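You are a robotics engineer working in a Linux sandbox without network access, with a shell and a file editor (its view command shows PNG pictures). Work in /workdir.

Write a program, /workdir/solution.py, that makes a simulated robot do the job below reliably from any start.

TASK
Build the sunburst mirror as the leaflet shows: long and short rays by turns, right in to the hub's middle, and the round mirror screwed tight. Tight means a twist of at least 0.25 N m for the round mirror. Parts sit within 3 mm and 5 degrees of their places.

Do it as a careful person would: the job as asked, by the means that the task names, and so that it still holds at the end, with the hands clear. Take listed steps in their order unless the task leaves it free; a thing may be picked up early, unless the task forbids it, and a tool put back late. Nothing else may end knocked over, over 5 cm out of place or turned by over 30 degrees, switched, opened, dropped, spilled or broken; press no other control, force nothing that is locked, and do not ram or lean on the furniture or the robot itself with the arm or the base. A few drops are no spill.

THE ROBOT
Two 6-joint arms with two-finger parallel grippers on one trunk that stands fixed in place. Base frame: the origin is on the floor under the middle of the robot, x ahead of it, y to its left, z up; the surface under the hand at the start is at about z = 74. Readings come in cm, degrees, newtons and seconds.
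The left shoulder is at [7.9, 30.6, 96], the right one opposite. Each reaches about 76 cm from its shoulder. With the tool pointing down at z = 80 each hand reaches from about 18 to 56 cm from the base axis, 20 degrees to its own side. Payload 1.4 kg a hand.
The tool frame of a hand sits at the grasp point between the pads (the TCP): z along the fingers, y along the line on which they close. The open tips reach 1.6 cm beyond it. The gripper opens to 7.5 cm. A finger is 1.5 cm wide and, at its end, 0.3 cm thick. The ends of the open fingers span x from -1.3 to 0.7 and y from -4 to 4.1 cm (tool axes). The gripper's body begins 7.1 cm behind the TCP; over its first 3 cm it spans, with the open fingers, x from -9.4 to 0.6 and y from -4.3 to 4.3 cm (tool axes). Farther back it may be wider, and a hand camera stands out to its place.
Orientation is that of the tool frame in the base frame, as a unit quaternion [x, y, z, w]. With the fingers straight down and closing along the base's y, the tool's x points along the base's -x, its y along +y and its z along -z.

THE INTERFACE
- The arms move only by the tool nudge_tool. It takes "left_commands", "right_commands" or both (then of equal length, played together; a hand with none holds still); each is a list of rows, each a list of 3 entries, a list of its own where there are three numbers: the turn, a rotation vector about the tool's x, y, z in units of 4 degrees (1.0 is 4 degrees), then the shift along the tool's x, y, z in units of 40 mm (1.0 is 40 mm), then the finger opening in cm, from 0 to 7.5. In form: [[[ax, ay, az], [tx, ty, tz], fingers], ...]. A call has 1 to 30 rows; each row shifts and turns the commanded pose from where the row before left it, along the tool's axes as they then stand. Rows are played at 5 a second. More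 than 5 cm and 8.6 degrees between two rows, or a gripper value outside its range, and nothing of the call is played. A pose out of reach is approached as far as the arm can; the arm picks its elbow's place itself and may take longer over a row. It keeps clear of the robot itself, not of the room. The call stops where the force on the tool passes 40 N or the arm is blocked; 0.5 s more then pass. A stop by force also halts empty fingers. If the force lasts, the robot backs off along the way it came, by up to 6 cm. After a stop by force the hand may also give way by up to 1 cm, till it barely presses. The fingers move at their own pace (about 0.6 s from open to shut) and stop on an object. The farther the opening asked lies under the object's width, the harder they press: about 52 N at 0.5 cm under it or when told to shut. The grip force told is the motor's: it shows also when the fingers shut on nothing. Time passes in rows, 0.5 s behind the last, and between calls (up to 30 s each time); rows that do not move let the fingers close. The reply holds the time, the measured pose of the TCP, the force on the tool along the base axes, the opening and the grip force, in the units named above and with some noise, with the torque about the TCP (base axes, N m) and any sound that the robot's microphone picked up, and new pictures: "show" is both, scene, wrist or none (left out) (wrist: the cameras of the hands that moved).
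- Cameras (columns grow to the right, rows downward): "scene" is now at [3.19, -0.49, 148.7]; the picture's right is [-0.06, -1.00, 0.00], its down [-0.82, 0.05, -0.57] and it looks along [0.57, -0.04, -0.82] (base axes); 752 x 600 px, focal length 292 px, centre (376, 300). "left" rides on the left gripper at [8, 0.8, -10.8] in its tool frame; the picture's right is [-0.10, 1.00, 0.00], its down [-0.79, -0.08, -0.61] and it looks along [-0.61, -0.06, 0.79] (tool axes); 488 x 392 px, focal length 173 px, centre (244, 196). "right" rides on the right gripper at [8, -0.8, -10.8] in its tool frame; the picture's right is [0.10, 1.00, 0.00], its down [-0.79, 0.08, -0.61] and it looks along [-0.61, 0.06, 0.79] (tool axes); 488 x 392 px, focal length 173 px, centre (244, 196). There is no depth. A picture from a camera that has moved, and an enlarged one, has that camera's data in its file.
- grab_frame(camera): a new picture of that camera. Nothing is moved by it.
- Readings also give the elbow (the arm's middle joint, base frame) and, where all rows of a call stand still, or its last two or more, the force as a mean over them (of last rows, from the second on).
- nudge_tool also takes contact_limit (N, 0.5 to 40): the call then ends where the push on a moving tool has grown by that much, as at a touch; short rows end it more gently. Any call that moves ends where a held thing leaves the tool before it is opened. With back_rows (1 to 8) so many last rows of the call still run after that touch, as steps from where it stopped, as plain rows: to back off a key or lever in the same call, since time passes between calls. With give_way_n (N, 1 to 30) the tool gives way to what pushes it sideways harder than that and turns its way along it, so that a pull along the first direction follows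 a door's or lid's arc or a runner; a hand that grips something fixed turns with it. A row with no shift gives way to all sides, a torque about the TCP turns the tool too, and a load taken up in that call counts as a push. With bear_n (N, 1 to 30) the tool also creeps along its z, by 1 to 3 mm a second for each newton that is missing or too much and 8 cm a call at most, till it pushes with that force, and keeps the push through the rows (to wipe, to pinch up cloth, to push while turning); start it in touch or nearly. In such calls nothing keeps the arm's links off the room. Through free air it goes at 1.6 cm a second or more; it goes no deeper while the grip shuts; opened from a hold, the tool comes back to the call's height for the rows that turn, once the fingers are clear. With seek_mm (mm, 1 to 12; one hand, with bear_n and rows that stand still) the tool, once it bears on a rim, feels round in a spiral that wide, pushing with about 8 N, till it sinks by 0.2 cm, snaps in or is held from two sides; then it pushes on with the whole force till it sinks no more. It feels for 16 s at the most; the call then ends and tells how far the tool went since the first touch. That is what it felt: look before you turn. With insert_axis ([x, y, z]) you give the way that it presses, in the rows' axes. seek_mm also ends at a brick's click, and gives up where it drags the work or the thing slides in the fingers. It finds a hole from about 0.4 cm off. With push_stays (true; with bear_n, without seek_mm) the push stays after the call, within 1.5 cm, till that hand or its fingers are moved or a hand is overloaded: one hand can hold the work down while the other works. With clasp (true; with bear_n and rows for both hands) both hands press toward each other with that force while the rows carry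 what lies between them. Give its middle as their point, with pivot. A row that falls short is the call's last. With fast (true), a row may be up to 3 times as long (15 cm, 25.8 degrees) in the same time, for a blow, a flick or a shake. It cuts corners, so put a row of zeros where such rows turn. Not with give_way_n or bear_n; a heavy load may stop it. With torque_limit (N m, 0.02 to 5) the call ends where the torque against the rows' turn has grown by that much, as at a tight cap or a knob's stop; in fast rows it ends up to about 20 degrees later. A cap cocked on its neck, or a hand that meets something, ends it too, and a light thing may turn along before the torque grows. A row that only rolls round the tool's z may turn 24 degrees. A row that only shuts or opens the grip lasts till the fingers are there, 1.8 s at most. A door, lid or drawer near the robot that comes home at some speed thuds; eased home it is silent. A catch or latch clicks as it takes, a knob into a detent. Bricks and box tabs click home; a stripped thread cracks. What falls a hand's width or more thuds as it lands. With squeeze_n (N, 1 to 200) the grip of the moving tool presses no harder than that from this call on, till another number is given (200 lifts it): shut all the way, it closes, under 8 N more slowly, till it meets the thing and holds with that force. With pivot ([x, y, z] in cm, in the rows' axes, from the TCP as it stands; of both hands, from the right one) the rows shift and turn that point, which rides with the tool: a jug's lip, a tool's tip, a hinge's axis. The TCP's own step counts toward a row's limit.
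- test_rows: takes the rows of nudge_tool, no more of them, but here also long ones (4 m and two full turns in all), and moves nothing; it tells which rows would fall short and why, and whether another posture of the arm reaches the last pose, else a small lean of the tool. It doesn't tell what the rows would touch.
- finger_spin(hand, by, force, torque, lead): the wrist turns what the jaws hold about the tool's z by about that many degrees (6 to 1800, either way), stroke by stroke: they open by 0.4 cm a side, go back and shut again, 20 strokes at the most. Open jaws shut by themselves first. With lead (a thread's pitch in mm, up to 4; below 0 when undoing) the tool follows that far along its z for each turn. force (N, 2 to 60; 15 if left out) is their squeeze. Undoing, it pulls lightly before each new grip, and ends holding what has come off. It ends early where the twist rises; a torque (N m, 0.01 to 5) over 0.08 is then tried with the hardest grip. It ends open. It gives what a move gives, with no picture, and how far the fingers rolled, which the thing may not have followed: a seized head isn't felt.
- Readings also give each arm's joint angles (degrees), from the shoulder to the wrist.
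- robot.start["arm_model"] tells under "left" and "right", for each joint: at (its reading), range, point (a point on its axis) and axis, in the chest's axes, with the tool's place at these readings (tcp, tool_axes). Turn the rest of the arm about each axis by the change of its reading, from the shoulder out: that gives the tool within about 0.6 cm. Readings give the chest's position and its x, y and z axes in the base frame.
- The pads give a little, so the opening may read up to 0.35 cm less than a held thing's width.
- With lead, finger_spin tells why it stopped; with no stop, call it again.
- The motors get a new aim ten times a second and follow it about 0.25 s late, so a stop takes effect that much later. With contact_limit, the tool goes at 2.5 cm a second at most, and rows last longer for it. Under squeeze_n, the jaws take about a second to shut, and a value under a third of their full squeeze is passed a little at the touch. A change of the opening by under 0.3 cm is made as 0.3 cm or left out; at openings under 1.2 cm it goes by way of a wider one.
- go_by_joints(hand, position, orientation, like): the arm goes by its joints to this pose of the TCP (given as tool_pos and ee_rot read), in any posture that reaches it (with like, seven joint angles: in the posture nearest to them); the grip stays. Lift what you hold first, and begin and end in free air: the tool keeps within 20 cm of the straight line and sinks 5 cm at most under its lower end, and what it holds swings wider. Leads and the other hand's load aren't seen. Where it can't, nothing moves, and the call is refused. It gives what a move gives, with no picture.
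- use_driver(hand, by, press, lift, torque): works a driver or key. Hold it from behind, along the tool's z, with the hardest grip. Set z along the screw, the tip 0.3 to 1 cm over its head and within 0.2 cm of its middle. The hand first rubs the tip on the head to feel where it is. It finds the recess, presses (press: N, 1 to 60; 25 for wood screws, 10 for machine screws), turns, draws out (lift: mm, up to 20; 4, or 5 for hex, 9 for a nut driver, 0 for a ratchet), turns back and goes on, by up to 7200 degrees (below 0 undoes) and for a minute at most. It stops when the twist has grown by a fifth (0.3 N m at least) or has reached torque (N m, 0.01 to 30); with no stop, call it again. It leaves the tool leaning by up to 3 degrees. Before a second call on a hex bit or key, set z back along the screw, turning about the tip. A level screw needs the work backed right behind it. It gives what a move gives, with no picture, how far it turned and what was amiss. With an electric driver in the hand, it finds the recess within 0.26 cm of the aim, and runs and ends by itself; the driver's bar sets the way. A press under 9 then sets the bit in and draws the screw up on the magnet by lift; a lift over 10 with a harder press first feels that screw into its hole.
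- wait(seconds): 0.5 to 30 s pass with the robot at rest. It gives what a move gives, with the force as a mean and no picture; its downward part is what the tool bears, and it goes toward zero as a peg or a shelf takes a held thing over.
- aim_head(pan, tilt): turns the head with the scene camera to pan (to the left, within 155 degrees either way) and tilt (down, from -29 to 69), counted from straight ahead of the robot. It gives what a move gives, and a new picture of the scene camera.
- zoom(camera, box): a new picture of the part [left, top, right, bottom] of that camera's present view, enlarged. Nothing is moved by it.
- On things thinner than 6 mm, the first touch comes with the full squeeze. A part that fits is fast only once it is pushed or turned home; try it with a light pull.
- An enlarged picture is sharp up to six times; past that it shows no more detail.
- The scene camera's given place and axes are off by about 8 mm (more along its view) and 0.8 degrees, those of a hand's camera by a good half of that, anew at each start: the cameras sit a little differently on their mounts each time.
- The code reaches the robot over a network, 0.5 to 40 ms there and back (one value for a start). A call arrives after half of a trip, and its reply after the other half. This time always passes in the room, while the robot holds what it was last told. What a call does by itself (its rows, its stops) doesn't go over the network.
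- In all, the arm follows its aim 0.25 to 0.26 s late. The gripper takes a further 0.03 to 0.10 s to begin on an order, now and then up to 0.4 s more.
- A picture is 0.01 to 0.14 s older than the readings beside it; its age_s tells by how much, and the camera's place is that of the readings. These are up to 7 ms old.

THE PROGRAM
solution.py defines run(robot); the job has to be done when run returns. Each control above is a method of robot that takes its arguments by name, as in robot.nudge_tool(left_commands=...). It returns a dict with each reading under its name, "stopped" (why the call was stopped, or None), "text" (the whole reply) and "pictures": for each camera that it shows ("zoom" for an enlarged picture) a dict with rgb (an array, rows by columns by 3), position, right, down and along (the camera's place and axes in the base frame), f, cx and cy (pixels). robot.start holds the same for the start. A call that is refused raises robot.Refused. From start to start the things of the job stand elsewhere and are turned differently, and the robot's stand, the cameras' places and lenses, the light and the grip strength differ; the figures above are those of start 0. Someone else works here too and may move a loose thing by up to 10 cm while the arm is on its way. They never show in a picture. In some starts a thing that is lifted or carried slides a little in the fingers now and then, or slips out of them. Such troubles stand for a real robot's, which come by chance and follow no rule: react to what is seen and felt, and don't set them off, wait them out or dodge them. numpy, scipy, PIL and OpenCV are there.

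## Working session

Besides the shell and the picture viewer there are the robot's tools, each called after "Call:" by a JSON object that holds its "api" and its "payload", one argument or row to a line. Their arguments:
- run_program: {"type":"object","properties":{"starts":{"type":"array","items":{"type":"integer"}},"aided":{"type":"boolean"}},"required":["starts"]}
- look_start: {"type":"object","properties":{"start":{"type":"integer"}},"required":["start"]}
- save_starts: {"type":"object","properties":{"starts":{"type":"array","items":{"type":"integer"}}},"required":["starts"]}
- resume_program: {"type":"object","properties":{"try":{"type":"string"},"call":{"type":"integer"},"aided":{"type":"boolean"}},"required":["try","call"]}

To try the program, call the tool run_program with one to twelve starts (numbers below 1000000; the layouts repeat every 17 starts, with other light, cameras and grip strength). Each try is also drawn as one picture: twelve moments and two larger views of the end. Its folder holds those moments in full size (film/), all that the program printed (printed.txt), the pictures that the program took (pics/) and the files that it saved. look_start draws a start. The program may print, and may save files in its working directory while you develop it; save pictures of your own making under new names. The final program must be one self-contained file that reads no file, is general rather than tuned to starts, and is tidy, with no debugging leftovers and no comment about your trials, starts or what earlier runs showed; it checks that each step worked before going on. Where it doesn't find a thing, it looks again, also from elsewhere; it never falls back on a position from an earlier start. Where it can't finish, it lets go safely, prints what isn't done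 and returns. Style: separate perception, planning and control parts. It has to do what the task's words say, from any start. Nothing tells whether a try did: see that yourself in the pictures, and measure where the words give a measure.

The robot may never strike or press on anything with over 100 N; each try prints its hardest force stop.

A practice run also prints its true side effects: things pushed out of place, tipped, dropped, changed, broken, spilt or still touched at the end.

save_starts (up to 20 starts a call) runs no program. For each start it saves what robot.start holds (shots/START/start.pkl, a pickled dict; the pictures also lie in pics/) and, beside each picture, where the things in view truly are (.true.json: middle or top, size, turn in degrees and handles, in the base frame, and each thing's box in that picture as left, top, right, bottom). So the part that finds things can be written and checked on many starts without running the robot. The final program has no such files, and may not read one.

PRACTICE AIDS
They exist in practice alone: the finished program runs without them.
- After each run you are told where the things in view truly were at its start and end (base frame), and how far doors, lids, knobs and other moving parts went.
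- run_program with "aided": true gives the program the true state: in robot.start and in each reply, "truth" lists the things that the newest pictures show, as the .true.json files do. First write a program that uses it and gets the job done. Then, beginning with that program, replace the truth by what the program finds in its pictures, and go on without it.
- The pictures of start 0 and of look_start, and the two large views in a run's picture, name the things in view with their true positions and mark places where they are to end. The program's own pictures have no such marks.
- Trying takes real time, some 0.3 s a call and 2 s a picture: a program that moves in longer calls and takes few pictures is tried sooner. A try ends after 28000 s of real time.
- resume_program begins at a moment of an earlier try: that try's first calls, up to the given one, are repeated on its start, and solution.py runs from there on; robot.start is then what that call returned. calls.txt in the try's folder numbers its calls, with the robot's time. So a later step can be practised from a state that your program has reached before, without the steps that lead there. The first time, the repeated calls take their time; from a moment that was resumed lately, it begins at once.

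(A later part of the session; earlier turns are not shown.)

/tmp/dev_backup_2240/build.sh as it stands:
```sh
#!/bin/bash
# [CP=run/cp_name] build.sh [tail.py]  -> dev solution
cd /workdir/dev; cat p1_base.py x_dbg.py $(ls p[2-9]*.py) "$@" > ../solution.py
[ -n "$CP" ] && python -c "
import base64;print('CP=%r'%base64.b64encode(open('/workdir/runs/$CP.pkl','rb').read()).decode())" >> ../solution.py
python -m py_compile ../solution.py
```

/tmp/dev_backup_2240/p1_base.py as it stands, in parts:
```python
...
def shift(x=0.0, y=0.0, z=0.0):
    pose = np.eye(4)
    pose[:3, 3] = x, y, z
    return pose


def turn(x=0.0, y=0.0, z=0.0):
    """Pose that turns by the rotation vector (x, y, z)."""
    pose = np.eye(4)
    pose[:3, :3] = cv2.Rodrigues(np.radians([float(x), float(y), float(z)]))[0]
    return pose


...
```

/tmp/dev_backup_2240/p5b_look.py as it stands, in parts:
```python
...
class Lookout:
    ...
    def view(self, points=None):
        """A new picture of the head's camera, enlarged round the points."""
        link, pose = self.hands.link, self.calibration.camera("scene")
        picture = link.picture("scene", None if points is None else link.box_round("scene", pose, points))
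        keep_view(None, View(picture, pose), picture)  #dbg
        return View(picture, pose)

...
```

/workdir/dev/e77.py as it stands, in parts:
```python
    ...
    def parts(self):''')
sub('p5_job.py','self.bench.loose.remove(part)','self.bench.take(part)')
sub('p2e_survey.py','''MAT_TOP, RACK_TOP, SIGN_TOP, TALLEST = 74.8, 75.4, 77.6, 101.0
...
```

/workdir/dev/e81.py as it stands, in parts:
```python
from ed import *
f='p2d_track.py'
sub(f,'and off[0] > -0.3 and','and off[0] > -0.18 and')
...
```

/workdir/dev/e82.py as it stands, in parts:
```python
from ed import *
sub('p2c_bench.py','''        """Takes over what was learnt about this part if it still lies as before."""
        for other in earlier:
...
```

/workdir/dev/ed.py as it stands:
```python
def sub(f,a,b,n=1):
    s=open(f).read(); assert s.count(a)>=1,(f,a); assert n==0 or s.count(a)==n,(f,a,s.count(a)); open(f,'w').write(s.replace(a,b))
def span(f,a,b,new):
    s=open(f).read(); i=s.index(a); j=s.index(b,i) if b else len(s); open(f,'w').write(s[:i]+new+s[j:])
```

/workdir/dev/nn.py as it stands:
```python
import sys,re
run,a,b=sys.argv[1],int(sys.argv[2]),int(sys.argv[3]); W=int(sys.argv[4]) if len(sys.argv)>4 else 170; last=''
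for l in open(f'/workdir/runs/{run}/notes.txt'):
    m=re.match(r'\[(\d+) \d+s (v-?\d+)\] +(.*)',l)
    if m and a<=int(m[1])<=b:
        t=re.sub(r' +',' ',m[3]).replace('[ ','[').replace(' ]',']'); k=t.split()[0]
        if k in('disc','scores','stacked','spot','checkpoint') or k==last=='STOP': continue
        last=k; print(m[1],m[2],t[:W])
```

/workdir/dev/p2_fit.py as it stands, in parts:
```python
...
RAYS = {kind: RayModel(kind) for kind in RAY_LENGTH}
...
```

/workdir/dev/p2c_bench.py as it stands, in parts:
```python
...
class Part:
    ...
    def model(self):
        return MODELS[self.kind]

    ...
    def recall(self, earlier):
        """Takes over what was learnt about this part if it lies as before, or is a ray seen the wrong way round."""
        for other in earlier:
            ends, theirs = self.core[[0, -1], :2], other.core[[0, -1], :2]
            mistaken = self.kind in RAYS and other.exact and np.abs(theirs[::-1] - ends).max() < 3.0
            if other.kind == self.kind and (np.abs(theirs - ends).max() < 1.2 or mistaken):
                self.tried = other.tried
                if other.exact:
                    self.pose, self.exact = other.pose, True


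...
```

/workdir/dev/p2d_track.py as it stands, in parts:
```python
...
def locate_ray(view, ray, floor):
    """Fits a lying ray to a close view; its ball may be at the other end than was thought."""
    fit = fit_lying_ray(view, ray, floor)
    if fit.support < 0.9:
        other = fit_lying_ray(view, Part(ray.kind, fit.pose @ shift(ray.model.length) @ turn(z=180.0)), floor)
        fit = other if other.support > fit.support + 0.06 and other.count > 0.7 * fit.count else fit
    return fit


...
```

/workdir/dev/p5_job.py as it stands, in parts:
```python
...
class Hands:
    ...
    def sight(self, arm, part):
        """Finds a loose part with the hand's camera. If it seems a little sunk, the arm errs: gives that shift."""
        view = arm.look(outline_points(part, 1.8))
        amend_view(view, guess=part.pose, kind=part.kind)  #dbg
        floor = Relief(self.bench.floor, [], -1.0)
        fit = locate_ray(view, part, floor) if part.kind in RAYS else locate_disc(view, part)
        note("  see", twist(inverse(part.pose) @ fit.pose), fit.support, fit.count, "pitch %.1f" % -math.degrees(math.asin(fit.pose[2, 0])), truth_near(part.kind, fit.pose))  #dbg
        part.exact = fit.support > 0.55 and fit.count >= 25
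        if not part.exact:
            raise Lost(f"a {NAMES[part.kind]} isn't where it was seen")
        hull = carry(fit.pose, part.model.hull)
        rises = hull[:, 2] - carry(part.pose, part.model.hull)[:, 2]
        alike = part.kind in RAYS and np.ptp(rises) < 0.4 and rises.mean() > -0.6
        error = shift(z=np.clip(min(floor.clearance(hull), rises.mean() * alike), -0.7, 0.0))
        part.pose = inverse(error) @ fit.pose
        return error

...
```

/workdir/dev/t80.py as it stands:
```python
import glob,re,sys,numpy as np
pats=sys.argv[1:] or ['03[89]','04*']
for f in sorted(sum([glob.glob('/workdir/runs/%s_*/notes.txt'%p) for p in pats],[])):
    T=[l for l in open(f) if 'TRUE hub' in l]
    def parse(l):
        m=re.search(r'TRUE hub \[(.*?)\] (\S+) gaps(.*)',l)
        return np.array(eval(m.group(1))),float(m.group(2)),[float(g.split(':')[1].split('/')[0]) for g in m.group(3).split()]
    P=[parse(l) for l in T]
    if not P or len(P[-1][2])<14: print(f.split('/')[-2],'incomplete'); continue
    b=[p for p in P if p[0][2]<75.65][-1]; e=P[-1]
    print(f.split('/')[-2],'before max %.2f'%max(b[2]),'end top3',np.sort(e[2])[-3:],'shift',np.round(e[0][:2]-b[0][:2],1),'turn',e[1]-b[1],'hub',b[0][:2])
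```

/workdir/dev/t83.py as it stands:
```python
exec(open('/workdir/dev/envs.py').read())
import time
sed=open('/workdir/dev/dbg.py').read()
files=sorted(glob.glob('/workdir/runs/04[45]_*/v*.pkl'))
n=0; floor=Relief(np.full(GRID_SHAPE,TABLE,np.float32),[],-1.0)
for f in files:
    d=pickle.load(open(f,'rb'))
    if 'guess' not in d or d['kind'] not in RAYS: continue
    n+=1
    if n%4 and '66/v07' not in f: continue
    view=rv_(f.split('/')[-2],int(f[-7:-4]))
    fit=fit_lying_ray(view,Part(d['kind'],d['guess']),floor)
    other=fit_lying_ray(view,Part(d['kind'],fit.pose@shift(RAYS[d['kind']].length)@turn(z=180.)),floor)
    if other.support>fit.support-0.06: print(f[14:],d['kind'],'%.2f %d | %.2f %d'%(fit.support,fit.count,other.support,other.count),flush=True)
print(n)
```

View /tmp/a.png

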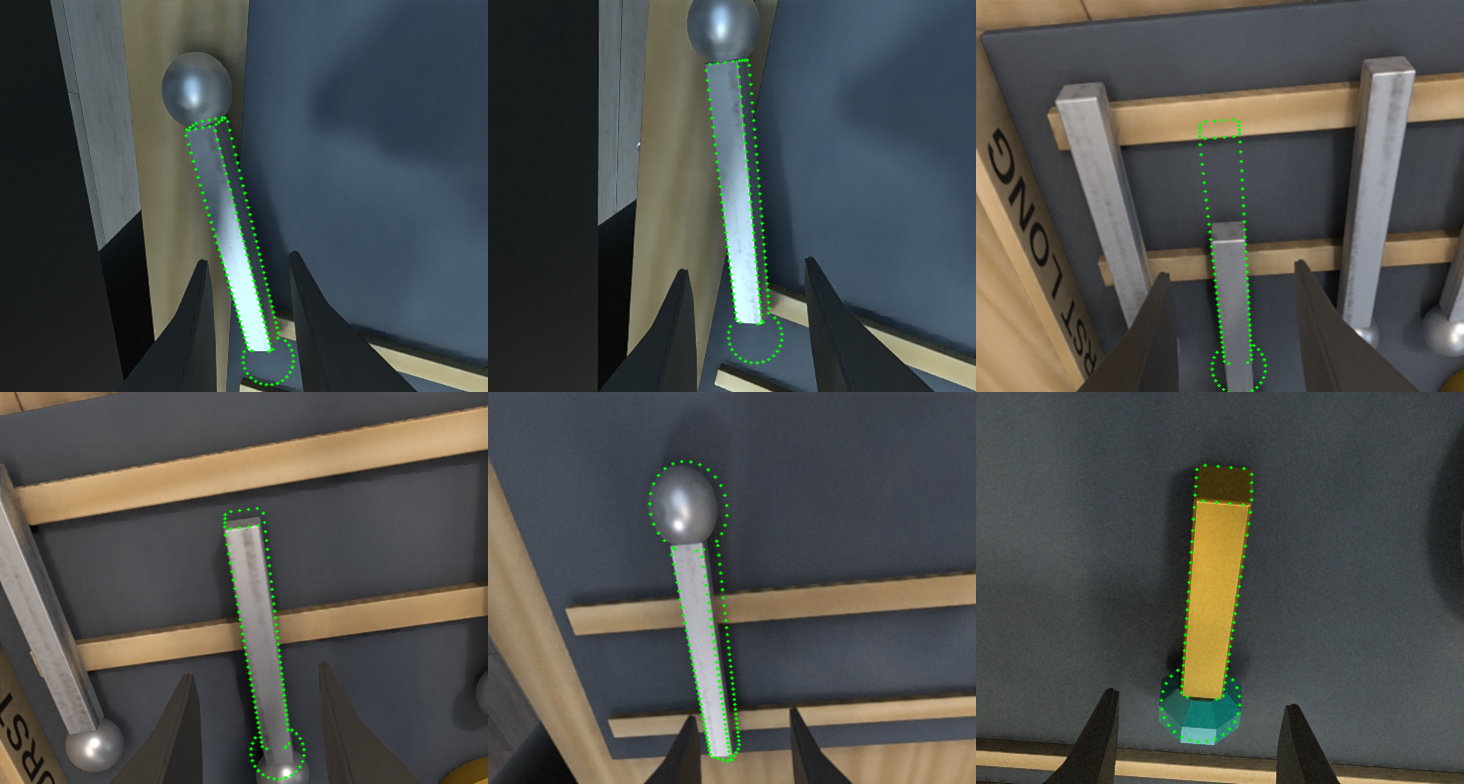

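```bash
cd /workdir/dev; cat > e83.py <<'E'
from ed import *
sub('p2d_track.py','fit.pose @ shift(ray.model.length) @ turn(z=180.0)','fit.pose @ shift(ray.model.bar_length) @ turn(z=180.0)')
sub('p2d_track.py','''other.support > fit.support + 0.06 and other.count''','''other.support > max(fit.support + 0.06, 0.8) and other.count''')
sub('p5_job.py','''        part.exact = fit.support > 0.55 and fit.count >= 25
''','''        part.exact = fit.support > (0.55 if len(part.tried) > 1 else 0.7) and fit.count >= 25
''')
sub('p2c_bench.py','np.abs(theirs[::-1] - ends).max() < 3.0','np.abs(theirs[::-1] - ends).max() < 3.5')
E
python3 e83.py; ./build.sh; sed -i "s/\.length)@turn/.bar_length)@turn/; s/if n%4 and/if n%3 and/; s/fit.support-0.06/fit.support-0.03/" t83.py; python3 t83.py; grep -h -E '\]   see' ../runs/04[45]_*/notes.txt | awk '{for(i=1;i<=NF;i++) if($i=="pitch") print $(i-2)}' | sort -n | awk '{a[NR]=$1} END{for(i=1;i<=22;i++) printf "%s ",a[i]; print "of",NR}'
```

```text
044_start48/v128.pkl short 0.88 71 | 0.85 59
044_start58/v138.pkl short 0.87 87 | 0.86 78
044_start64/v107.pkl short 0.88 71 | 0.86 63
045_start56/v125.pkl short 0.89 63 | 0.87 50
045_start66/v073.pkl long 0.82 116 | 0.99 132
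045_start66/v074.pkl long 0.81 107 | 0.97 121
045_start66/v148.pkl short 0.84 63 | 0.81 61
045_start70/v120.pkl short 0.86 68 | 0.83 54
280
0.47 0.60 0.62 0.62 0.63 0.69 0.70 0.71 0.72 0.72 0.73 0.74 0.74 0.74 0.74 0.74 0.75 0.75 0.76 0.76 0.76 0.76 of 316
```

```bash
cd /workdir/dev; cat > e84.py <<'E'
from ed import *
sub('p2d_track.py','''    """Fits a lying ray to a close view; its ball may be at the other end than was thought."""''','''    """Fits a lying ray to a close view. A long one, being of one colour, may lie the other way round than was thought."""''')
sub('p2d_track.py','''    if fit.support < 0.9:
        other = fit_lying_ray''','''    if ray.kind == "long" and fit.support < 0.9:
        other = fit_lying_ray''')
sub('p2c_bench.py','mistaken = self.kind in RAYS and','mistaken = self.kind == "long" and')
E
python3 e84.py; ./build.sh
```

```text
(no output)
```

Call:
{"api": "run_program", "payload": {
  "starts": [59,83,76,72,73,74,75,77,81,82,87,85],
  "aided": true
}}

```text
start 59: the program ran to its end; ended at 1486 s after 931 calls; force stops 0; side effects: none; picture: runs/046_start59/film.png
truly, at the start (base frame, cm): slotted hub middle [49.0, 0.9, 75.6], turned 168.0 degrees; long ray middle [30.0, 28.4, 75.8], turned 114.0 degrees; short ray middle [33.0, -28.9, 76.0], turned -87.0 degrees; long ray middle [36.6, 25.4, 76.0], turned 90.0 degrees; short ray middle [37.3, -15.9, 75.0], turned 20.0 degrees; long ray middle [41.0, 25.4, 76.0], turned 90.0 degrees; short ray middle [41.6, -28.4, 76.0], turned -87.0 degrees; long ray middle [45.3, 25.4, 76.0], turned 90.0 degrees; short ray middle [46.0, -28.2, 76.0], turned -87.0 degrees; long ray middle [49.7, 25.4, 76.0], turned 90.0 degrees; short ray middle [52.5, -15.8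, 75.0], turned 102.0 degrees; long ray middle [54.0, 25.4, 76.0], turned 90.0 degrees; short ray middle [54.7, -27.7, 76.0], turned -87.0 degrees; long ray middle [58.4, 25.4, 76.0], turned 90.0 degrees; short ray middle [59.0, -27.4, 76.0], turned -87.0 degrees; pearl rimmed plate middle [50.0, -41.9, 75.5], turned -173.0 degrees
truly, at the end (base frame, cm): slotted hub middle [40.4, -0.7, 75.7], turned 162.0 degrees; long ray middle [31.0, 2.1, 75.2], turned 164.0 degrees; short ray middle [36.4, -7.8, 75.2], turned -119.0 degrees; long ray middle [36.8, 8.5, 75.2], turned 112.0 degrees; short ray middle [48.4, -3.1, 75.2], turned -16.0 degrees; long ray middle [45.4, 8.0, 75.2], turned 62.0 degrees; short ray middle [43.4, -8.3, 75.2], turned -67.0 degrees; long ray middle [32.3, -6.3, 75.2], turned -144.0 degrees; short ray middle [34.4, 4.8, 75.2], turned 138.0 degrees; long ray middle [39.8, -10.6, 75.2], turned -93.0 degrees; short ray middle [47.3, 4.0, 75.2], turned 36.0 degrees; long ray middle [50.2, 0.8, 75.2], turned 10.0 degrees; short ray middle [32.4, -2.0, 75.2], turned -170.0 degrees; long ray middle [47.7, -7.4, 75.2], turned -42.0 degrees; short ray middle [41.0, 7.5, 75.2], turned 87.0 degrees; pearl rimmed plate middle [40.4, -0.7, 76.5], turned -117.0 degrees
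Looking again: the hub was moved.
Looking again: a ray won't go into its slot.
Looking again: stopped in row 5 (right hand): the held thing left the tool; the commanded pose is now the measured one.
Looking again: a pearl plate isn't where it was seen.
Looking again: stopped in row 7 (left hand): the held thing left the tool; the commanded pose is now the measured one.
Done: the sunburst mirror is built and screwed tight.

start 83: the program ran to its end; ended at 1352 s after 859 calls; force stops 0; side effects: none; picture: runs/046_start83/film.png
truly, at the start (base frame, cm): slotted hub middle [36.0, 3.5, 75.6], turned -155.0 degrees; long ray middle [19.9, 31.6, 75.6], turned 110.0 degrees; short ray middle [22.3, -26.4, 76.0], turned -90.0 degrees; long ray middle [26.6, 25.4, 76.0], turned 90.0 degrees; short ray middle [26.6, -26.4, 76.0], turned -90.0 degrees; long ray middle [31.0, 25.4, 76.0], turned 90.0 degrees; short ray middle [31.0, -26.4, 76.0], turned -90.0 degrees; long ray middle [35.3, 25.4, 76.0], turned 90.0 degrees; short ray middle [35.3, -26.4, 76.0], turned -90.0 degrees; long ray middle [39.7, 25.4, 76.0], turned 90.0 degrees; short ray middle [39.7, -26.4, 76.0], turned -90.0 degrees; long ray middle [44.0, 25.4, 76.0], turned 90.0 degrees; short ray middle [44.0, -26.4, 76.0], turned -90.0 degrees; long ray middle [58.4, 35.1, 74.9], turned -66.0 degrees; short ray middle [62.7, -28.8, 75.0], turned 42.0 degrees; pearl rimmed plate middle [32.8, -40.8, 75.5], turned -90.0 degrees
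truly, at the end (base frame, cm): slotted hub middle [36.7, 0.3, 75.7], turned -157.0 degrees; long ray middle [26.8, 0.7, 75.2], turned 178.0 degrees; short ray middle [29.2, -2.9, 75.2], turned -156.0 degrees; long ray middle [30.9, 8.3, 75.2], turned 126.0 degrees; short ray middle [29.5, 4.2, 75.2], turned 152.0 degrees; long ray middle [45.8, 4.2, 75.2], turned 24.0 degrees; short ray middle [35.2, 8.5, 75.2], turned 102.0 degrees; long ray middle [30.2, -7.1, 75.2], turned -130.0 degrees; short ray middle [34.6, -7.6, 75.2], turned -104.0 degrees; long ray middle [45.5, -4.3, 75.2], turned -27.0 degrees; short ray middle [41.5, -6.3, 75.2], turned -53.0 degrees; long ray middle [39.3, 9.9, 75.2], turned 76.0 degrees; short ray middle [45.0, 0.0, 75.2], turned -1.0 degrees; long ray middle [38.5, -9.4, 75.2], turned -78.0 degrees; short ray middle [42.1, 6.5, 75.2], turned 50.0 degrees; pearl rimmed plate middle [36.6, 0.3, 76.5], turned -31.0 degrees
Looking again: a long ray isn't where it was seen.
Looking again: a ray isn't in its slot.
Looking again: a ray isn't in its slot.
Looking again: a pearl plate isn't where it was seen.
Done: the sunburst mirror is built and screwed tight.

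start 76: the program ran to its end; ended at 1361 s after 822 calls; force stops 0; side effects: none; picture: runs/046_start76/film.png
truly, at the start (base frame, cm): slotted hub middle [49.0, 0.9, 75.6], turned 168.0 degrees; long ray middle [30.0, 28.4, 75.8], turned 114.0 degrees; short ray middle [33.0, -28.9, 76.0], turned -87.0 degrees; long ray middle [36.6, 25.4, 76.0], turned 90.0 degrees; short ray middle [37.3, -15.9, 75.0], turned 20.0 degrees; long ray middle [41.0, 25.4, 76.0], turned 90.0 degrees; short ray middle [41.6, -28.4, 76.0], turned -87.0 degrees; long ray middle [45.3, 25.4, 76.0], turned 90.0 degrees; short ray middle [46.0, -28.2, 76.0], turned -87.0 degrees; long ray middle [49.7, 25.4, 76.0], turned 90.0 degrees; short ray middle [52.5, -15.8, 75.0], turned 102.0 degrees; long ray middle [54.0, 25.4, 76.0], turned 90.0 degrees; short ray middle [54.7, -27.7, 76.0], turned -87.0 degrees; long ray middle [58.4, 25.4, 76.0], turned 90.0 degrees; short ray middle [59.0, -27.4, 76.0], turned -87.0 degrees; pearl rimmed plate middle [50.0, -41.9, 75.5], turned -173.0 degrees
truly, at the end (base frame, cm): slotted hub middle [40.0, -0.6, 75.7], turned 165.0 degrees; long ray middle [30.4, 1.9, 75.2], turned 166.0 degrees; short ray middle [33.8, 4.8, 75.2], turned 140.0 degrees; long ray middle [44.5, 8.2, 75.2], turned 64.0 degrees; short ray middle [46.5, 4.3, 75.2], turned 38.0 degrees; long ray middle [36.0, 8.5, 75.2], turned 114.0 degrees; short ray middle [43.3, -8.0, 75.2], turned -65.0 degrees; long ray middle [32.1, -6.5, 75.2], turned -142.0 degrees; short ray middle [36.2, -7.9, 75.2], turned -116.0 degrees; long ray middle [49.7, 1.4, 75.2], turned 12.0 degrees; short ray middle [31.9, -2.1, 75.2], turned -168.0 degrees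; long ray middle [39.7, -10.4, 75.2], turned -91.0 degrees; short ray middle [40.2, 7.7, 75.2], turned 89.0 degrees; long ray middle [47.5, -6.9, 75.2], turned -39.0 degrees; short ray middle [48.0, -2.7, 75.2], turned -14.0 degrees; pearl rimmed plate middle [39.9, -0.5, 76.5], turned -126.0 degrees
Looking again: a short ray isn't where it was seen.
Done: the sunburst mirror is built and screwed tight.

start 72: the program ran to its end; ended at 1120 s after 711 calls; force stops 0; side effects: none; picture: runs/046_start72/film.png
truly, at the start (base frame, cm): slotted hub middle [41.5, 10.7, 75.6], turned 77.0 degrees; long ray middle [22.3, 35.4, 76.0], turned 90.0 degrees; short ray middle [20.4, -17.0, 76.0], turned -90.0 degrees; long ray middle [26.6, 35.4, 76.0], turned 90.0 degrees; short ray middle [24.8, -17.0, 76.0], turned -90.0 degrees; long ray middle [31.0, 35.4, 76.0], turned 90.0 degrees; short ray middle [29.1, -16.9, 76.0], turned -90.0 degrees; long ray middle [35.3, 35.4, 76.0], turned 90.0 degrees; short ray middle [33.5, -16.9, 76.0], turned -90.0 degrees; long ray middle [39.7, 35.4, 76.0], turned 90.0 degrees; short ray middle [37.8, -16.9, 76.0], turned -90.0 degrees; long ray middle [44.0, 35.4, 76.0], turned 90.0 degrees; short ray middle [47.6, -21.4, 76.0], turned -83.0 degrees; long ray middle [58.1, 40.6, 74.9], turned -116.0 degrees; short ray middle [58.1, -22.4, 75.0], turned 151.0 degrees; pearl rimmed plate middle [23.8, -31.6, 75.5], turned -94.0 degrees
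truly, at the end (base frame, cm): slotted hub middle [36.4, 6.2, 75.7], turned 73.0 degrees; long ray middle [45.1, 1.4, 75.2], turned -28.0 degrees; short ray middle [41.1, -0.5, 75.2], turned -54.0 degrees; long ray middle [38.1, -3.5, 75.2], turned -80.0 degrees; short ray middle [29.3, 10.2, 75.2], turned 152.0 degrees; long ray middle [26.6, 6.8, 75.2], turned 178.0 degrees; short ray middle [44.7, 5.7, 75.2], turned -2.0 degrees; long ray middle [39.2, 15.8, 75.2], turned 75.0 degrees; short ray middle [42.0, 12.3, 75.2], turned 49.0 degrees; long ray middle [29.8, -1.1, 75.2], turned -131.0 degrees; short ray middle [28.8, 3.1, 75.2], turned -157.0 degrees; long ray middle [45.7, 10.0, 75.2], turned 23.0 degrees; short ray middle [35.1, 14.3, 75.2], turned 100.0 degrees; long ray middle [30.7, 14.3, 75.2], turned 126.0 degrees; short ray middle [34.1, -1.6, 75.2], turned -105.0 degrees; pearl rimmed plate middle [36.4, 6.1, 76.5], turned 12.0 degrees
Done: the sunburst mirror is built and screwed tight.

start 73: the program ran to its end; ended at 1510 s after 947 calls; force stops 0; side effects: none; picture: runs/046_start73/film.png
truly, at the start (base frame, cm): slotted hub middle [46.2, -5.6, 75.6], turned 26.0 degrees; long ray middle [27.6, 29.0, 76.0], turned 87.0 degrees; short ray middle [27.3, -26.4, 76.0], turned -90.0 degrees; long ray middle [31.9, 28.8, 76.0], turned 87.0 degrees; short ray middle [26.8, -17.1, 75.0], turned -10.0 degrees; long ray middle [36.2, 28.6, 76.0], turned 87.0 degrees; short ray middle [36.0, -26.4, 76.0], turned -90.0 degrees; long ray middle [40.6, 28.4, 76.0], turned 87.0 degrees; short ray middle [40.3, -26.4, 76.0], turned -90.0 degrees; long ray middle [44.9, 28.2, 76.0], turned 87.0 degrees; short ray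 middle [44.7, -26.4, 76.0], turned -90.0 degrees; long ray middle [49.3, 27.9, 76.0], turned 87.0 degrees; short ray middle [51.3, -36.8, 75.8], turned 102.0 degrees; long ray middle [62.7, 26.3, 74.9], turned -30.0 degrees; short ray middle [53.4, -26.4, 76.0], turned -90.0 degrees; pearl rimmed plate middle [37.8, -40.8, 75.5], turned -90.0 degrees
truly, at the end (base frame, cm): slotted hub middle [39.4, 0.0, 75.7], turned 25.0 degrees; long ray middle [30.5, 4.2, 75.2], turned 155.0 degrees; short ray middle [31.2, 0.0, 75.2], turned -179.0 degrees; long ray middle [37.2, 9.6, 75.2], turned 104.0 degrees; short ray middle [46.8, 3.4, 75.2], turned 25.0 degrees; long ray middle [49.5, 0.0, 75.2], turned 1.0 degrees; short ray middle [41.2, -8.0, 75.2], turned -76.0 degrees; long ray middle [37.2, -9.7, 75.2], turned -102.0 degrees; short ray middle [34.3, 6.4, 75.2], turned 129.0 degrees; long ray middle [30.5, -4.3, 75.2], turned -154.0 degrees; short ray middle [46.9, -3.7, 75.2], turned -25.0 degrees; long ray middle [45.6, 7.7, 75.2], turned 52.0 degrees; short ray middle [34.3, -6.4, 75.2], turned -127.0 degrees; long ray middle [45.6, -7.8, 75.2], turned -50.0 degrees; short ray middle [41.3, 7.9, 75.2], turned 77.0 degrees; pearl rimmed plate middle [39.4, 0.0, 76.5], turned -34.0 degrees
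Looking again: a ray isn't in its slot.
Looking again: a long ray lies where it can't be taken.
Looking again: a long ray lies where it can't be taken.
Looking again: a ray has come down beside its slot.
Done: the sunburst mirror is built and screwed tight.

start 74: the program ran to its end; ended at 1282 s after 809 calls; force stops 0; side effects: none; picture: runs/046_start74/film.png
truly, at the start (base frame, cm): slotted hub middle [47.0, 5.2, 75.6], turned 40.0 degrees; long ray middle [27.3, 35.4, 76.0], turned 90.0 degrees; short ray middle [27.3, -16.4, 76.0], turned -90.0 degrees; long ray middle [31.6, 35.4, 76.0], turned 90.0 degrees; short ray middle [31.7, -16.4, 76.0], turned -90.0 degrees; long ray middle [36.0, 35.4, 76.0], turned 90.0 degrees; short ray middle [36.0, -16.4, 76.0], turned -90.0 degrees; long ray middle [40.3, 35.4, 76.0], turned 90.0 degrees; short ray middle [40.4, -16.4, 76.0], turned -90.0 degrees; long ray middle [44.7, 35.4, 76.0], turned 90.0 degrees; short ray middle [46.3, -28.2, 75.8], turned 58.0 degrees; long ray middle [49.0, 35.4, 76.0], turned 90.0 degrees; short ray middle [49.1, -16.4, 76.0], turned -90.0 degrees; long ray middle [53.4, 35.4, 76.0], turned 90.0 degrees; short ray middle [71.0, -19.8, 75.0], turned -91.0 degrees; pearl rimmed plate middle [29.3, -31.0, 75.5], turned -180.0 degrees
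truly, at the end (base frame, cm): slotted hub middle [37.9, 6.8, 75.7], turned 37.0 degrees; long ray middle [37.9, -3.1, 75.2], turned -89.0 degrees; short ray middle [44.3, 11.9, 75.2], turned 39.0 degrees; long ray middle [33.7, 15.7, 75.2], turned 116.0 degrees; short ray middle [45.9, 4.9, 75.2], turned -12.0 degrees; long ray middle [47.5, 9.0, 75.2], turned 14.0 degrees; short ray middle [34.3, -0.5, 75.2], turned -115.0 degrees; long ray middle [28.3, 9.1, 75.2], turned 168.0 degrees; short ray middle [29.9, 5.1, 75.2], turned -166.0 degrees; long ray middle [42.2, 15.7, 75.2], turned 65.0 degrees; short ray middle [41.4, -0.6, 75.2], turned -64.0 degrees; long ray middle [30.1, 0.7, 75.2], turned -141.0 degrees; short ray middle [31.5, 12.0, 75.2], turned 142.0 degrees; long ray middle [45.6, 0.6, 75.2], turned -38.0 degrees; short ray middle [38.0, 15.0, 75.2], turned 91.0 degrees; pearl rimmed plate middle [37.9, 6.8, 76.5], turned -102.0 degrees
Looking again: a short ray had to be drawn nearer.
Done: the sunburst mirror is built and screwed tight.

start 75: the program ran to its end; ended at 1592 s after 950 calls; force stops 0; side effects: none; picture: runs/046_start75/film.png
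truly, at the start (base frame, cm): slotted hub middle [46.7, -1.4, 75.6], turned -41.0 degrees; long ray middle [28.8, 21.1, 76.0], turned 107.0 degrees; short ray middle [24.8, -28.4, 75.7], turned 113.0 degrees; long ray middle [32.9, 22.3, 76.0], turned 107.0 degrees; short ray middle [31.7, -27.1, 76.0], turned -95.0 degrees; long ray middle [37.1, 23.6, 76.0], turned 107.0 degrees; short ray middle [36.0, -31.4, 76.0], turned -90.0 degrees; long ray middle [41.3, 24.8, 76.0], turned 107.0 degrees; short ray middle [40.4, -31.4, 76.0], turned -90.0 degrees; long ray middle [45.4, 26.1, 76.0], turned 107.0 degrees; short ray middle [44.7, -31.4, 76.0], turned -90.0 degrees; long ray middle [49.6, 27.4, 76.0], turned 107.0 degrees; short ray middle [49.1, -31.4, 76.0], turned -90.0 degrees; long ray middle [53.7, 28.6, 76.0], turned 107.0 degrees; short ray middle [67.7, -33.7, 75.0], turned 100.0 degrees; pearl rimmed plate middle [44.9, -46.7, 75.5], turned 143.0 degrees
truly, at the end (base frame, cm): slotted hub middle [37.8, -2.8, 75.7], turned -44.0 degrees; long ray middle [41.4, -12.0, 75.2], turned -68.0 degrees; short ray middle [30.0, -0.4, 75.2], turned 164.0 degrees; long ray middle [47.3, -5.7, 75.2], turned -16.0 degrees; short ray middle [31.1, -7.4, 75.2], turned -145.0 degrees; long ray middle [28.1, -4.3, 75.2], turned -170.0 degrees; short ray middle [41.9, 4.3, 75.2], turned 61.0 degrees; long ray middle [30.6, 4.0, 75.2], turned 137.0 degrees; short ray middle [37.2, -11.0, 75.2], turned -94.0 degrees; long ray middle [38.5, 7.1, 75.2], turned 87.0 degrees; short ray middle [34.8, 4.8, 75.2], turned 112.0 degrees; long ray middle [32.9, -11.3, 75.2], turned -119.0 degrees; short ray middle [45.9, -1.6, 75.2], turned 10.0 degrees; long ray middle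 [46.1, 2.8, 75.2], turned 34.0 degrees; short ray middle [43.8, -8.4, 75.2], turned -42.0 degrees; pearl rimmed plate middle [37.8, -2.8, 76.5], turned -149.0 degrees
Looking again: the hub was moved.
Looking again: a ray isn't in its slot.
Done: the sunburst mirror is built and screwed tight.

start 77: the program ran to its end; ended at 1334 s after 817 calls; force stops 0; side effects: none; picture: runs/046_start77/film.png
truly, at the start (base frame, cm): slotted hub middle [57.5, 9.9, 75.6], turned 5.0 degrees; long ray middle [36.0, 36.7, 76.0], turned 72.0 degrees; short ray middle [43.2, -4.7, 75.0], turned -140.0 degrees; long ray middle [41.6, 35.4, 76.0], turned 90.0 degrees; short ray middle [41.7, -16.4, 76.0], turned -90.0 degrees; long ray middle [46.0, 35.4, 76.0], turned 90.0 degrees; short ray middle [46.0, -16.4, 76.0], turned -90.0 degrees; long ray middle [50.3, 35.4, 76.0], turned 90.0 degrees; short ray middle [50.4, -16.4, 76.0], turned -90.0 degrees; long ray middle [54.7, 35.4, 76.0], turned 90.0 degrees; short ray middle [54.7, -16.4, 76.0], turned -90.0 degrees; long ray middle [59.0, 35.4, 76.0], turned 90.0 degrees; short ray middle [59.1, -16.4, 76.0], turned -90.0 degrees; long ray middle [63.4, 35.4, 76.0], turned 90.0 degrees; short ray middle [60.4, -27.3, 75.8], turned -14.0 degrees; pearl rimmed plate middle [47.8, -30.8, 75.5], turned -90.0 degrees
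truly, at the end (base frame, cm): slotted hub middle [45.3, 6.5, 75.7], turned 2.0 degrees; long ray middle [54.0, 11.2, 75.2], turned 29.0 degrees; short ray middle [43.2, 14.4, 75.2], turned 105.0 degrees; long ray middle [38.8, 14.0, 75.2], turned 131.0 degrees; short ray middle [50.6, 0.3, 75.2], turned -48.0 degrees; long ray middle [47.1, 16.3, 75.2], turned 80.0 degrees; short ray middle [50.2, 13.1, 75.2], turned 55.0 degrees; long ray middle [39.5, -1.5, 75.2], turned -125.0 degrees; short ray middle [53.5, 6.8, 75.2], turned 4.0 degrees; long ray middle [54.4, 2.6, 75.2], turned -22.0 degrees; short ray middle [43.8, -1.6, 75.2], turned -99.0 degrees; long ray middle [35.4, 6.1, 75.2], turned -177.0 degrees; short ray middle [38.0, 2.6, 75.2], turned -151.0 degrees; long ray middle [47.9, -3.0, 75.2], turned -74.0 degrees; short ray middle [37.7, 9.7, 75.2], turned 158.0 degrees; pearl rimmed plate middle [45.3, 6.4, 76.5], turned -113.0 degrees
Looking again: a long ray isn't where it was seen.
Done: the sunburst mirror is built and screwed tight.

start 81: the program ran to its end; ended at 1098 s after 703 calls; force stops 0; side effects: none; picture: runs/046_start81/film.png
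truly, at the start (base frame, cm): slotted hub middle [47.8, 5.0, 75.6], turned -114.0 degrees; long ray middle [37.8, 33.2, 76.0], turned 89.0 degrees; short ray middle [33.8, -15.8, 75.0], turned -111.0 degrees; long ray middle [42.1, 33.1, 76.0], turned 89.0 degrees; short ray middle [42.7, -21.7, 76.0], turned -89.0 degrees; long ray middle [46.5, 33.0, 76.0], turned 89.0 degrees; short ray middle [47.0, -21.6, 76.0], turned -89.0 degrees; long ray middle [50.8, 33.0, 76.0], turned 89.0 degrees; short ray middle [51.4, -21.6, 76.0], turned -89.0 degrees; long ray middle [55.2, 32.9, 76.0], turned 89.0 degrees; short ray middle [55.7, -21.5, 76.0], turned -89.0 degrees; long ray middle [59.5, 32.8, 76.0], turned 89.0 degrees; short ray middle [60.2, -31.9, 75.8], turned 135.0 degrees; long ray middle [63.9, 32.8, 76.0], turned 89.0 degrees; short ray middle [64.4, -21.4, 76.0], turned -89.0 degrees; pearl rimmed plate middle [45.3, -36.8, 75.5], turned -151.0 degrees
truly, at the end (base frame, cm): slotted hub middle [45.1, 2.1, 75.7], turned -117.0 degrees; long ray middle [37.4, -4.1, 75.2], turned -140.0 degrees; short ray middle [51.6, 7.2, 75.2], turned 40.0 degrees; long ray middle [45.1, -7.8, 75.2], turned -89.0 degrees; short ray middle [37.1, 0.3, 75.2], turned -166.0 degrees; long ray middle [49.5, 11.1, 75.2], turned 65.0 degrees; short ray middle [38.7, 7.2, 75.2], turned 142.0 degrees; long ray middle [35.5, 4.3, 75.2], turned 168.0 degrees; short ray middle [45.1, 10.3, 75.2], turned 91.0 degrees; long ray middle [40.9, 11.0, 75.2], turned 116.0 degrees; short ray middle [48.6, -5.3, 75.2], turned -64.0 degrees; long ray middle [54.7, 4.3, 75.2], turned 14.0 degrees; short ray middle [41.5, -5.3, 75.2], turned -115.0 degrees; long ray middle [52.8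, -4.1, 75.2], turned -38.0 degrees; short ray middle [53.1, 0.2, 75.2], turned -12.0 degrees; pearl rimmed plate middle [45.1, 2.2, 76.5], turned -71.0 degrees
Done: the sunburst mirror is built and screwed tight.

start 82: the program ran to its end; ended at 1197 s after 735 calls; force stops 0; side effects: none; picture: runs/046_start82/film.png
truly, at the start (base frame, cm): slotted hub middle [51.2, 13.1, 75.6], turned 35.0 degrees; long ray middle [32.9, 42.3, 76.0], turned -83.0 degrees; short ray middle [33.7, -0.9, 75.0], turned -160.0 degrees; long ray middle [37.7, 40.5, 76.0], turned 89.0 degrees; short ray middle [35.7, -12.2, 76.0], turned -91.0 degrees; long ray middle [42.1, 40.4, 76.0], turned 89.0 degrees; short ray middle [40.0, -12.3, 76.0], turned -91.0 degrees; long ray middle [46.4, 40.4, 76.0], turned 89.0 degrees; short ray middle [44.4, -12.3, 76.0], turned -91.0 degrees; long ray middle [50.8, 40.3, 76.0], turned 89.0 degrees; short ray middle [48.7, -12.4, 76.0], turned -91.0 degrees; long ray middle [55.1, 40.2, 76.0], turned 89.0 degrees; short ray middle [53.1, -12.4, 76.0], turned -91.0 degrees; long ray middle [59.5, 40.2, 76.0], turned 89.0 degrees; short ray middle [68.8, -14.0, 75.0], turned -79.0 degrees; pearl rimmed plate middle [41.6, -25.3, 75.5], turned -7.0 degrees
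truly, at the end (base frame, cm): slotted hub middle [39.8, 10.9, 75.7], turned 30.0 degrees; long ray middle [32.9, 18.0, 75.2], turned 135.0 degrees; short ray middle [37.3, 18.7, 75.2], turned 109.0 degrees; long ray middle [41.1, 20.7, 75.2], turned 83.0 degrees; short ray middle [47.9, 11.6, 75.2], turned 6.0 degrees; long ray middle [48.4, 16.1, 75.2], turned 32.0 degrees; short ray middle [44.3, 17.8, 75.2], turned 58.0 degrees; long ray middle [42.8, 1.5, 75.2], turned -71.0 degrees; short ray middle [45.4, 5.0, 75.2], turned -45.0 degrees; long ray middle [34.3, 2.6, 75.2], turned -122.0 degrees; short ray middle [38.7, 2.8, 75.2], turned -97.0 degrees; long ray middle [49.0, 7.4, 75.2], turned -20.0 degrees; short ray middle [32.1, 13.7, 75.2], turned 161.0 degrees; long ray middle [29.9, 10.0, 75.2], turned -174.0 degrees; short ray middle [32.7, 6.7, 75.2], turned -148.0 degrees; pearl rimmed plate middle [39.8, 10.8, 76.5], turned -21.0 degrees
Done: the sunburst mirror is built and screwed tight.

start 87: the program ran to its end; ended at 1347 s after 824 calls; force stops 0; side effects: none; picture: runs/046_start87/film.png
truly, at the start (base frame, cm): slotted hub middle [32.3, -6.3, 75.6], turned 31.0 degrees; long ray middle [21.3, 29.0, 75.8], turned -85.0 degrees; short ray middle [20.8, -26.7, 76.0], turned -92.0 degrees; long ray middle [25.9, 25.1, 76.0], turned 95.0 degrees; short ray middle [25.1, -26.9, 76.0], turned -92.0 degrees; long ray middle [30.2, 25.4, 76.0], turned 95.0 degrees; short ray middle [29.5, -27.0, 76.0], turned -92.0 degrees; long ray middle [34.6, 25.8, 76.0], turned 95.0 degrees; short ray middle [33.8, -27.2, 76.0], turned -92.0 degrees; long ray middle [38.9, 26.2, 76.0], turned 95.0 degrees; short ray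 middle [38.2, -27.3, 76.0], turned -92.0 degrees; long ray middle [43.2, 26.6, 76.0], turned 95.0 degrees; short ray middle [42.5, -27.5, 76.0], turned -92.0 degrees; long ray middle [54.0, 26.5, 74.9], turned 87.0 degrees; short ray middle [59.8, -28.7, 75.0], turned 48.0 degrees; pearl rimmed plate middle [33.9, -41.9, 75.5], turned -2.0 degrees
truly, at the end (base frame, cm): slotted hub middle [37.4, -2.4, 75.7], turned 28.0 degrees; long ray middle [40.1, -11.9, 75.2], turned -73.0 degrees; short ray middle [36.0, -10.5, 75.2], turned -99.0 degrees; long ray middle [30.9, 5.0, 75.2], turned 132.0 degrees; short ray middle [30.2, -6.3, 75.2], turned -151.0 degrees; long ray middle [27.5, -2.9, 75.2], turned -176.0 degrees; short ray middle [29.9, 0.8, 75.2], turned 158.0 degrees; long ray middle [31.6, -10.5, 75.2], turned -125.0 degrees; short ray middle [45.6, -2.1, 75.2], turned 3.0 degrees; long ray middle [46.1, 2.3, 75.2], turned 30.0 degrees; short ray middle [35.2, 5.5, 75.2], turned 107.0 degrees; long ray middle [39.1, 7.3, 75.2], turned 81.0 degrees; short ray middle [42.8, -8.6, 75.2], turned -48.0 degrees; long ray middle [46.5, -6.3, 75.2], turned -23.0 degrees; short ray middle [42.2, 4.2, 75.2], turned 55.0 degrees; pearl rimmed plate middle [37.5, -2.5, 76.5], turned 63.0 degrees
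Done: the sunburst mirror is built and screwed tight.

start 85: the program ran to its end; ended at 1216 s after 735 calls; force stops 0; side effects: none; picture: runs/046_start85/film.png
truly, at the start (base frame, cm): slotted hub middle [42.0, -12.9, 75.6], turned 119.0 degrees; long ray middle [28.3, 27.4, 76.0], turned 77.0 degrees; short ray middle [23.0, -28.4, 75.0], turned 88.0 degrees; long ray middle [32.6, 26.4, 76.0], turned 77.0 degrees; short ray middle [31.6, -31.4, 76.0], turned -90.0 degrees; long ray middle [36.8, 25.4, 76.0], turned 77.0 degrees; short ray middle [36.0, -31.4, 76.0], turned -90.0 degrees; long ray middle [41.0, 24.4, 76.0], turned 77.0 degrees; short ray middle [40.3, -31.4, 76.0], turned -90.0 degrees; long ray middle [45.3, 23.5, 76.0], turned 77.0 degrees; short ray middle [44.7, -31.4, 76.0], turned -90.0 degrees; long ray middle [49.5, 22.5, 76.0], turned 77.0 degrees; short ray middle [49.0, -31.4, 76.0], turned -90.0 degrees; long ray middle [53.7, 21.5, 76.0], turned 77.0 degrees; short ray middle [53.4, -31.4, 76.0], turned -90.0 degrees; pearl rimmed plate middle [28.7, -45.8, 75.5], turned 2.0 degrees
truly, at the end (base frame, cm): slotted hub middle [37.9, -0.7, 75.7], turned 114.0 degrees; long ray middle [47.6, 1.4, 75.2], turned 13.0 degrees; short ray middle [34.2, -8.1, 75.2], turned -116.0 degrees; long ray middle [37.8, -10.6, 75.2], turned -90.0 degrees; short ray middle [41.3, -8.2, 75.2], turned -64.0 degrees; long ray middle [30.1, -6.8, 75.2], turned -141.0 degrees; short ray middle [38.0, 7.5, 75.2], turned 90.0 degrees; long ray middle [28.3, 1.6, 75.2], turned 168.0 degrees; short ray middle [45.9, -2.7, 75.2], turned -12.0 degrees; long ray middle [33.7, 8.2, 75.2], turned 116.0 degrees; short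 ray middle [31.6, 4.5, 75.2], turned 142.0 degrees; long ray middle [42.4, 8.1, 75.2], turned 64.0 degrees; short ray middle [29.9, -2.5, 75.2], turned -167.0 degrees; long ray middle [45.6, -7.0, 75.2], turned -38.0 degrees; short ray middle [44.4, 4.3, 75.2], turned 39.0 degrees; pearl rimmed plate middle [37.8, -0.8, 76.5], turned 78.0 degrees
Looking again: the hub was moved.
Done: the sunburst mirror is built and screwed tight.
```

```bash
cd /workdir/dev; python3 t80.py 046 | cut -c1-100; for r in 83 73 75; do awk -v r=$r '/TRUE hub/{t=$0} /TROUBLE a ray isn/{p=1; print r, $0} p&&/TRUE hub/{n=split($0,a," "); s=""; for(i=1;i<=n;i++) if(a[i]~/\//) s=s" "a[i]; print "    odd:" s; p=0}' ../runs/046_start$r/notes.txt; done
```

```text
046_start59 before max 0.21 end top3 [0.13 0.15 0.15] shift [-0.2  0. ] turn -3.0 hub [40.6 -0.7]
046_start72 before max 0.12 end top3 [0.1  0.12 0.15] shift [-0.4 -0.1] turn -5.0 hub [36.8  6.3]
046_start73 before max 0.21 end top3 [0.06 0.16 0.2 ] shift [-0.2  0.1] turn -3.0 hub [39.6 -0.1]
046_start74 before max 0.05 end top3 [0.   0.02 0.05] shift [-0.3  0.1] turn -4.0 hub [38.2  6.7]
046_start75 before max 0.12 end top3 [0.02 0.03 0.11] shift [-0.1 -0.1] turn -2.0 hub [37.9 -2.7]
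046_start76 before max 0.14 end top3 [0.04 0.07 0.1 ] shift [-0.2 -0.1] turn -4.0 hub [40.2 -0.5]
046_start77 before max 0.11 end top3 [0.05 0.06 0.08] shift [-0.3  0. ] turn -2.0 hub [45.6  6.5]
046_start81 before max 0.11 end top3 [0.03 0.06 0.12] shift [-0.1 -0.1] turn -4.0 hub [45.2  2.2]
046_start82 before max 0.15 end top3 [0.05 0.06 0.15] shift [-0.4 -0.3] turn -5.0 hub [40.2 11.2]
046_start83 before max 0.17 end top3 [0.05 0.11 0.14] shift [0. 0.] turn -1.0 hub [36.7  0.3]
046_start85 before max 0.09 end top3 [0.05 0.05 0.07] shift [0.  0.2] turn -6.0 hub [37.9 -0.9]
046_start87 before max 0.11 end top3 [0.02 0.02 0.06] shift [-0.1  0.2] turn -2.0 hub [37.5 -2.6]
83 [242 412s v77] TROUBLE a ray isn't in its slot 
    odd: -78:-0.49/75.7/6
83 [598 959s v161] TROUBLE a ray isn't in its slot 
    odd:
73 [269 461s v88] TROUBLE a ray isn't in its slot 
    odd:
75 [593 1052s v191] TROUBLE a ray isn't in its slot 
    odd: 163:0.47/75.5/62
```

```bash
cd /workdir/dev; G="grep -v -E check|TRUE|stacked|disc|scores"; python3 nn.py 046_start83 200 243 150 | $G | tail -22; echo; python3 nn.py 046_start83 555 610 150 | $G | grep -v ' seat ' | tail -14; grep -E '^\[59[0-9].* seat' ../runs/046_start83/notes.txt | cut -c1-110|tail -5; echo; python3 nn.py 046_start73 230 285 150 | $G | tail -24
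```

```text
200 v66 held [0.12 0.02 -0.02 -0.04 -0.63 0.16] 0.79 37 hub [0.11 0.03 -0.02 -0.02 -0.14 -0.02] 0.92 248
200 v66 off [0.56 -0.13 2.43 0.24 -0.34 0.17] [-0.07 -0.45 0.74]
202 v67 held [-0.02 0. 0.02 -0.03 0.18 0.05] 0.74 33 hub [0.1 0.09 0. -0.14 -0.07 0.12] 0.91 228
202 v67 off [0.59 -0.04 1.13 -0.23 0.62 -0.2] [0.43 -0.12 0.74]
204 v68 held [0.14 0.01 -0.02 -0.02 -0.16 0.21] 0.76 36 hub [-0. 0. 0.03 0. 0.01 0.01] 0.90 229
204 v68 off [0.74 0.03 1.1 0.08 0.37 0.01] [0.59 -0.04 0.74]
206 v69 held [-0.03 0.01 0.06 -0.01 0.39 0.09] 0.77 36 hub [-0.06 0.04 -0.04 0.12 0.06 -0.03] 0.89 230
206 v69 in [0.26 -0.12 0.26 -0.44 1.9 -0.13]
206 v69 in [0.26 -0.12 0.56 -0.44 1.9 -0.13]
206 v69 off [0.26 -0.12 0.86 -0.44 1.9 -0.13] [0.21 -0.15 0.74]
215 v70 held [-0.01 0.02 0.03 0.01 0.15 -0.19] 0.75 34 hub [0.05 -0.03 0.05 -0.09 -0.02 0.05] 0.91 221
215 v70 off [0.59 0.03 1.01 -0.48 1.22 -0.33] [0.48 -0.03 0.74]
219 v71 held [0.1 0.02 0.04 -0.01 0.34 0.07] 0.68 31 hub [-0.06 0.08 -0.1 0.12 0.09 -0.04] 0.89 216
219 v71 in [0.62 0. 0.67 -0.69 1.94 -0.1]
221 v71 end [0.28 0.06 0.64 0.36 -1.41 -0.09]
230 v72 seat 11 long -77 [-0.22 0.03 0. 0.06 0.07 -0.2] 0.46 54 0.89
238 v75 seat 11 long -77 [0.02 -0.04 0. 0.11 0. -0.24] 0.45 46 0.88
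240 v76 seat 11 long -77 [-0.24 0.17 0. 1.2 0.09 -0.93] 0.77 62 0.93
242 v77 TROUBLE a ray isn't in its slot 

566 v154 PUSH 3 0.21 left False 1.09 [-0.24 0.02 0.02 0.02 0.35 0.12]
580 v155 PUSH 10 0.15 left False 1.09 [-0.16 0.04 0.05 0.17 0.37 0.04]
598 v161 TROUBLE a ray isn't in its slot 
605 v166 hub [37.02 0.49 73.68 0.63 -0.52 -0.67] 0.82 1097
605 v166 SURVEY 13 [] {'long': 1, 'short': 0, 'plate': 1, 'mirror': 1} amiss []
605 v166 SLOT 9 long -129.25
607 v166 long [34.44 -2.62 75.2] ('left', False, 8.0, 0.0) 0.00 0.00 3.60 0.20
608 v167 see [0. -0.08 -0.35 -0.03 -0.71 0.03] 0.86 89 pitch -0.7 true tilt 0 dz -0.27
[591 939s v158]     seat 9 long -129 [-0.02 -0.02 -0.01  0.86  0.19  0.33] 0.78 90 0.81
[594 948s v159]     seat 9 long -130 [ 0.01 -0.02 -0.01  0.18  0.06  0.17] 0.70 57 0.74

231 v78 held [0.29 -0.16 -0.07 -0.22 -0.06 0.77] 0.76 38 hub [-0.05 0.1 -0.01 -0.01 0. 0.06] 0.91 193
231 v78 off [-0.25 0.18 1.31 1.2 2.79 -0.13] [-0.43 0. 0.74]
235 v79 held [-0.87 -0.21 0.27 -0.2 2.09 0.92] 0.74 37 hub [0.02 -0.03 -0.02 -0.05 0.04 -0.03] 0.89 177
235 v79 off [-0.66 0.04 1.41 0.75 2.87 0.23] [-0.88 -0.17 0.74]
242 v80 held [0.4 -0.08 0.05 -0.04 0.32 0.31] 0.61 26 hub [0.01 0.02 -0.02 -0.11 0.04 0.05] 0.84 135
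242 v80 off [1.9 0.17 0.91 0.78 -1.76 -0.69] [1.84 0.12 0.74]
247 v81 held [-0.43 -0.1 0.82 -0. 16.36 -0.27] 0.78 43 hub [0.02 -0.03 0.05 -0.03 -0.04 -0.05] 0.89 174
247 v81 off [-0.22 0.05 1.71 0.13 16.69 -0.38] [-0.53 -0.25 0.74]
250 v82 held [0.44 -0.1 -0.01 -0.09 -0.55 0.3] 0.63 31 hub [0.01 0.05 0.02 0.24 -0.14 0.05] 0.89 160
250 v82 in [1.73 0.07 0.49 0.13 -16.95 0.45]
251 v82 end [-0.16 0.18 0.33 0.4 -0.48 0.32]
257 v83 seat 10 long -100 [-0.01 -0.2 -0.05 1.56 -0.03 2.28] 0.77 87 0.48
262 v85 seat 10 long -100 [0. -0.09 -0.01 0.24 0.15 -0.09] 0.35 28 0.45
267 v87 seat 10 long -100 [1.08 -0.03 0. 0.1 -0.02 3.] 0.51 41 0.53
269 v88 TROUBLE a ray isn't in its slot 
276 v93 hub [39.31 0.11 73.96 -0.24 0.08 2.93] 0.84 372
276 v93 SURVEY 2 [] {'long': 5, 'short': 7, 'plate': 1, 'mirror': 1} amiss []
276 v93 SLOT 0 long 2.93
278 v93 long [38.45 -6.85 74.59] ('left', False, 15.0, 0.0) 0.00 0.00 3.60 0.69
279 v94 see [0.23 -0.17 -0.21 1.16 -0.27 -0.37] 0.93 96 pitch -3.4 true tilt 90 dz -0.14
```

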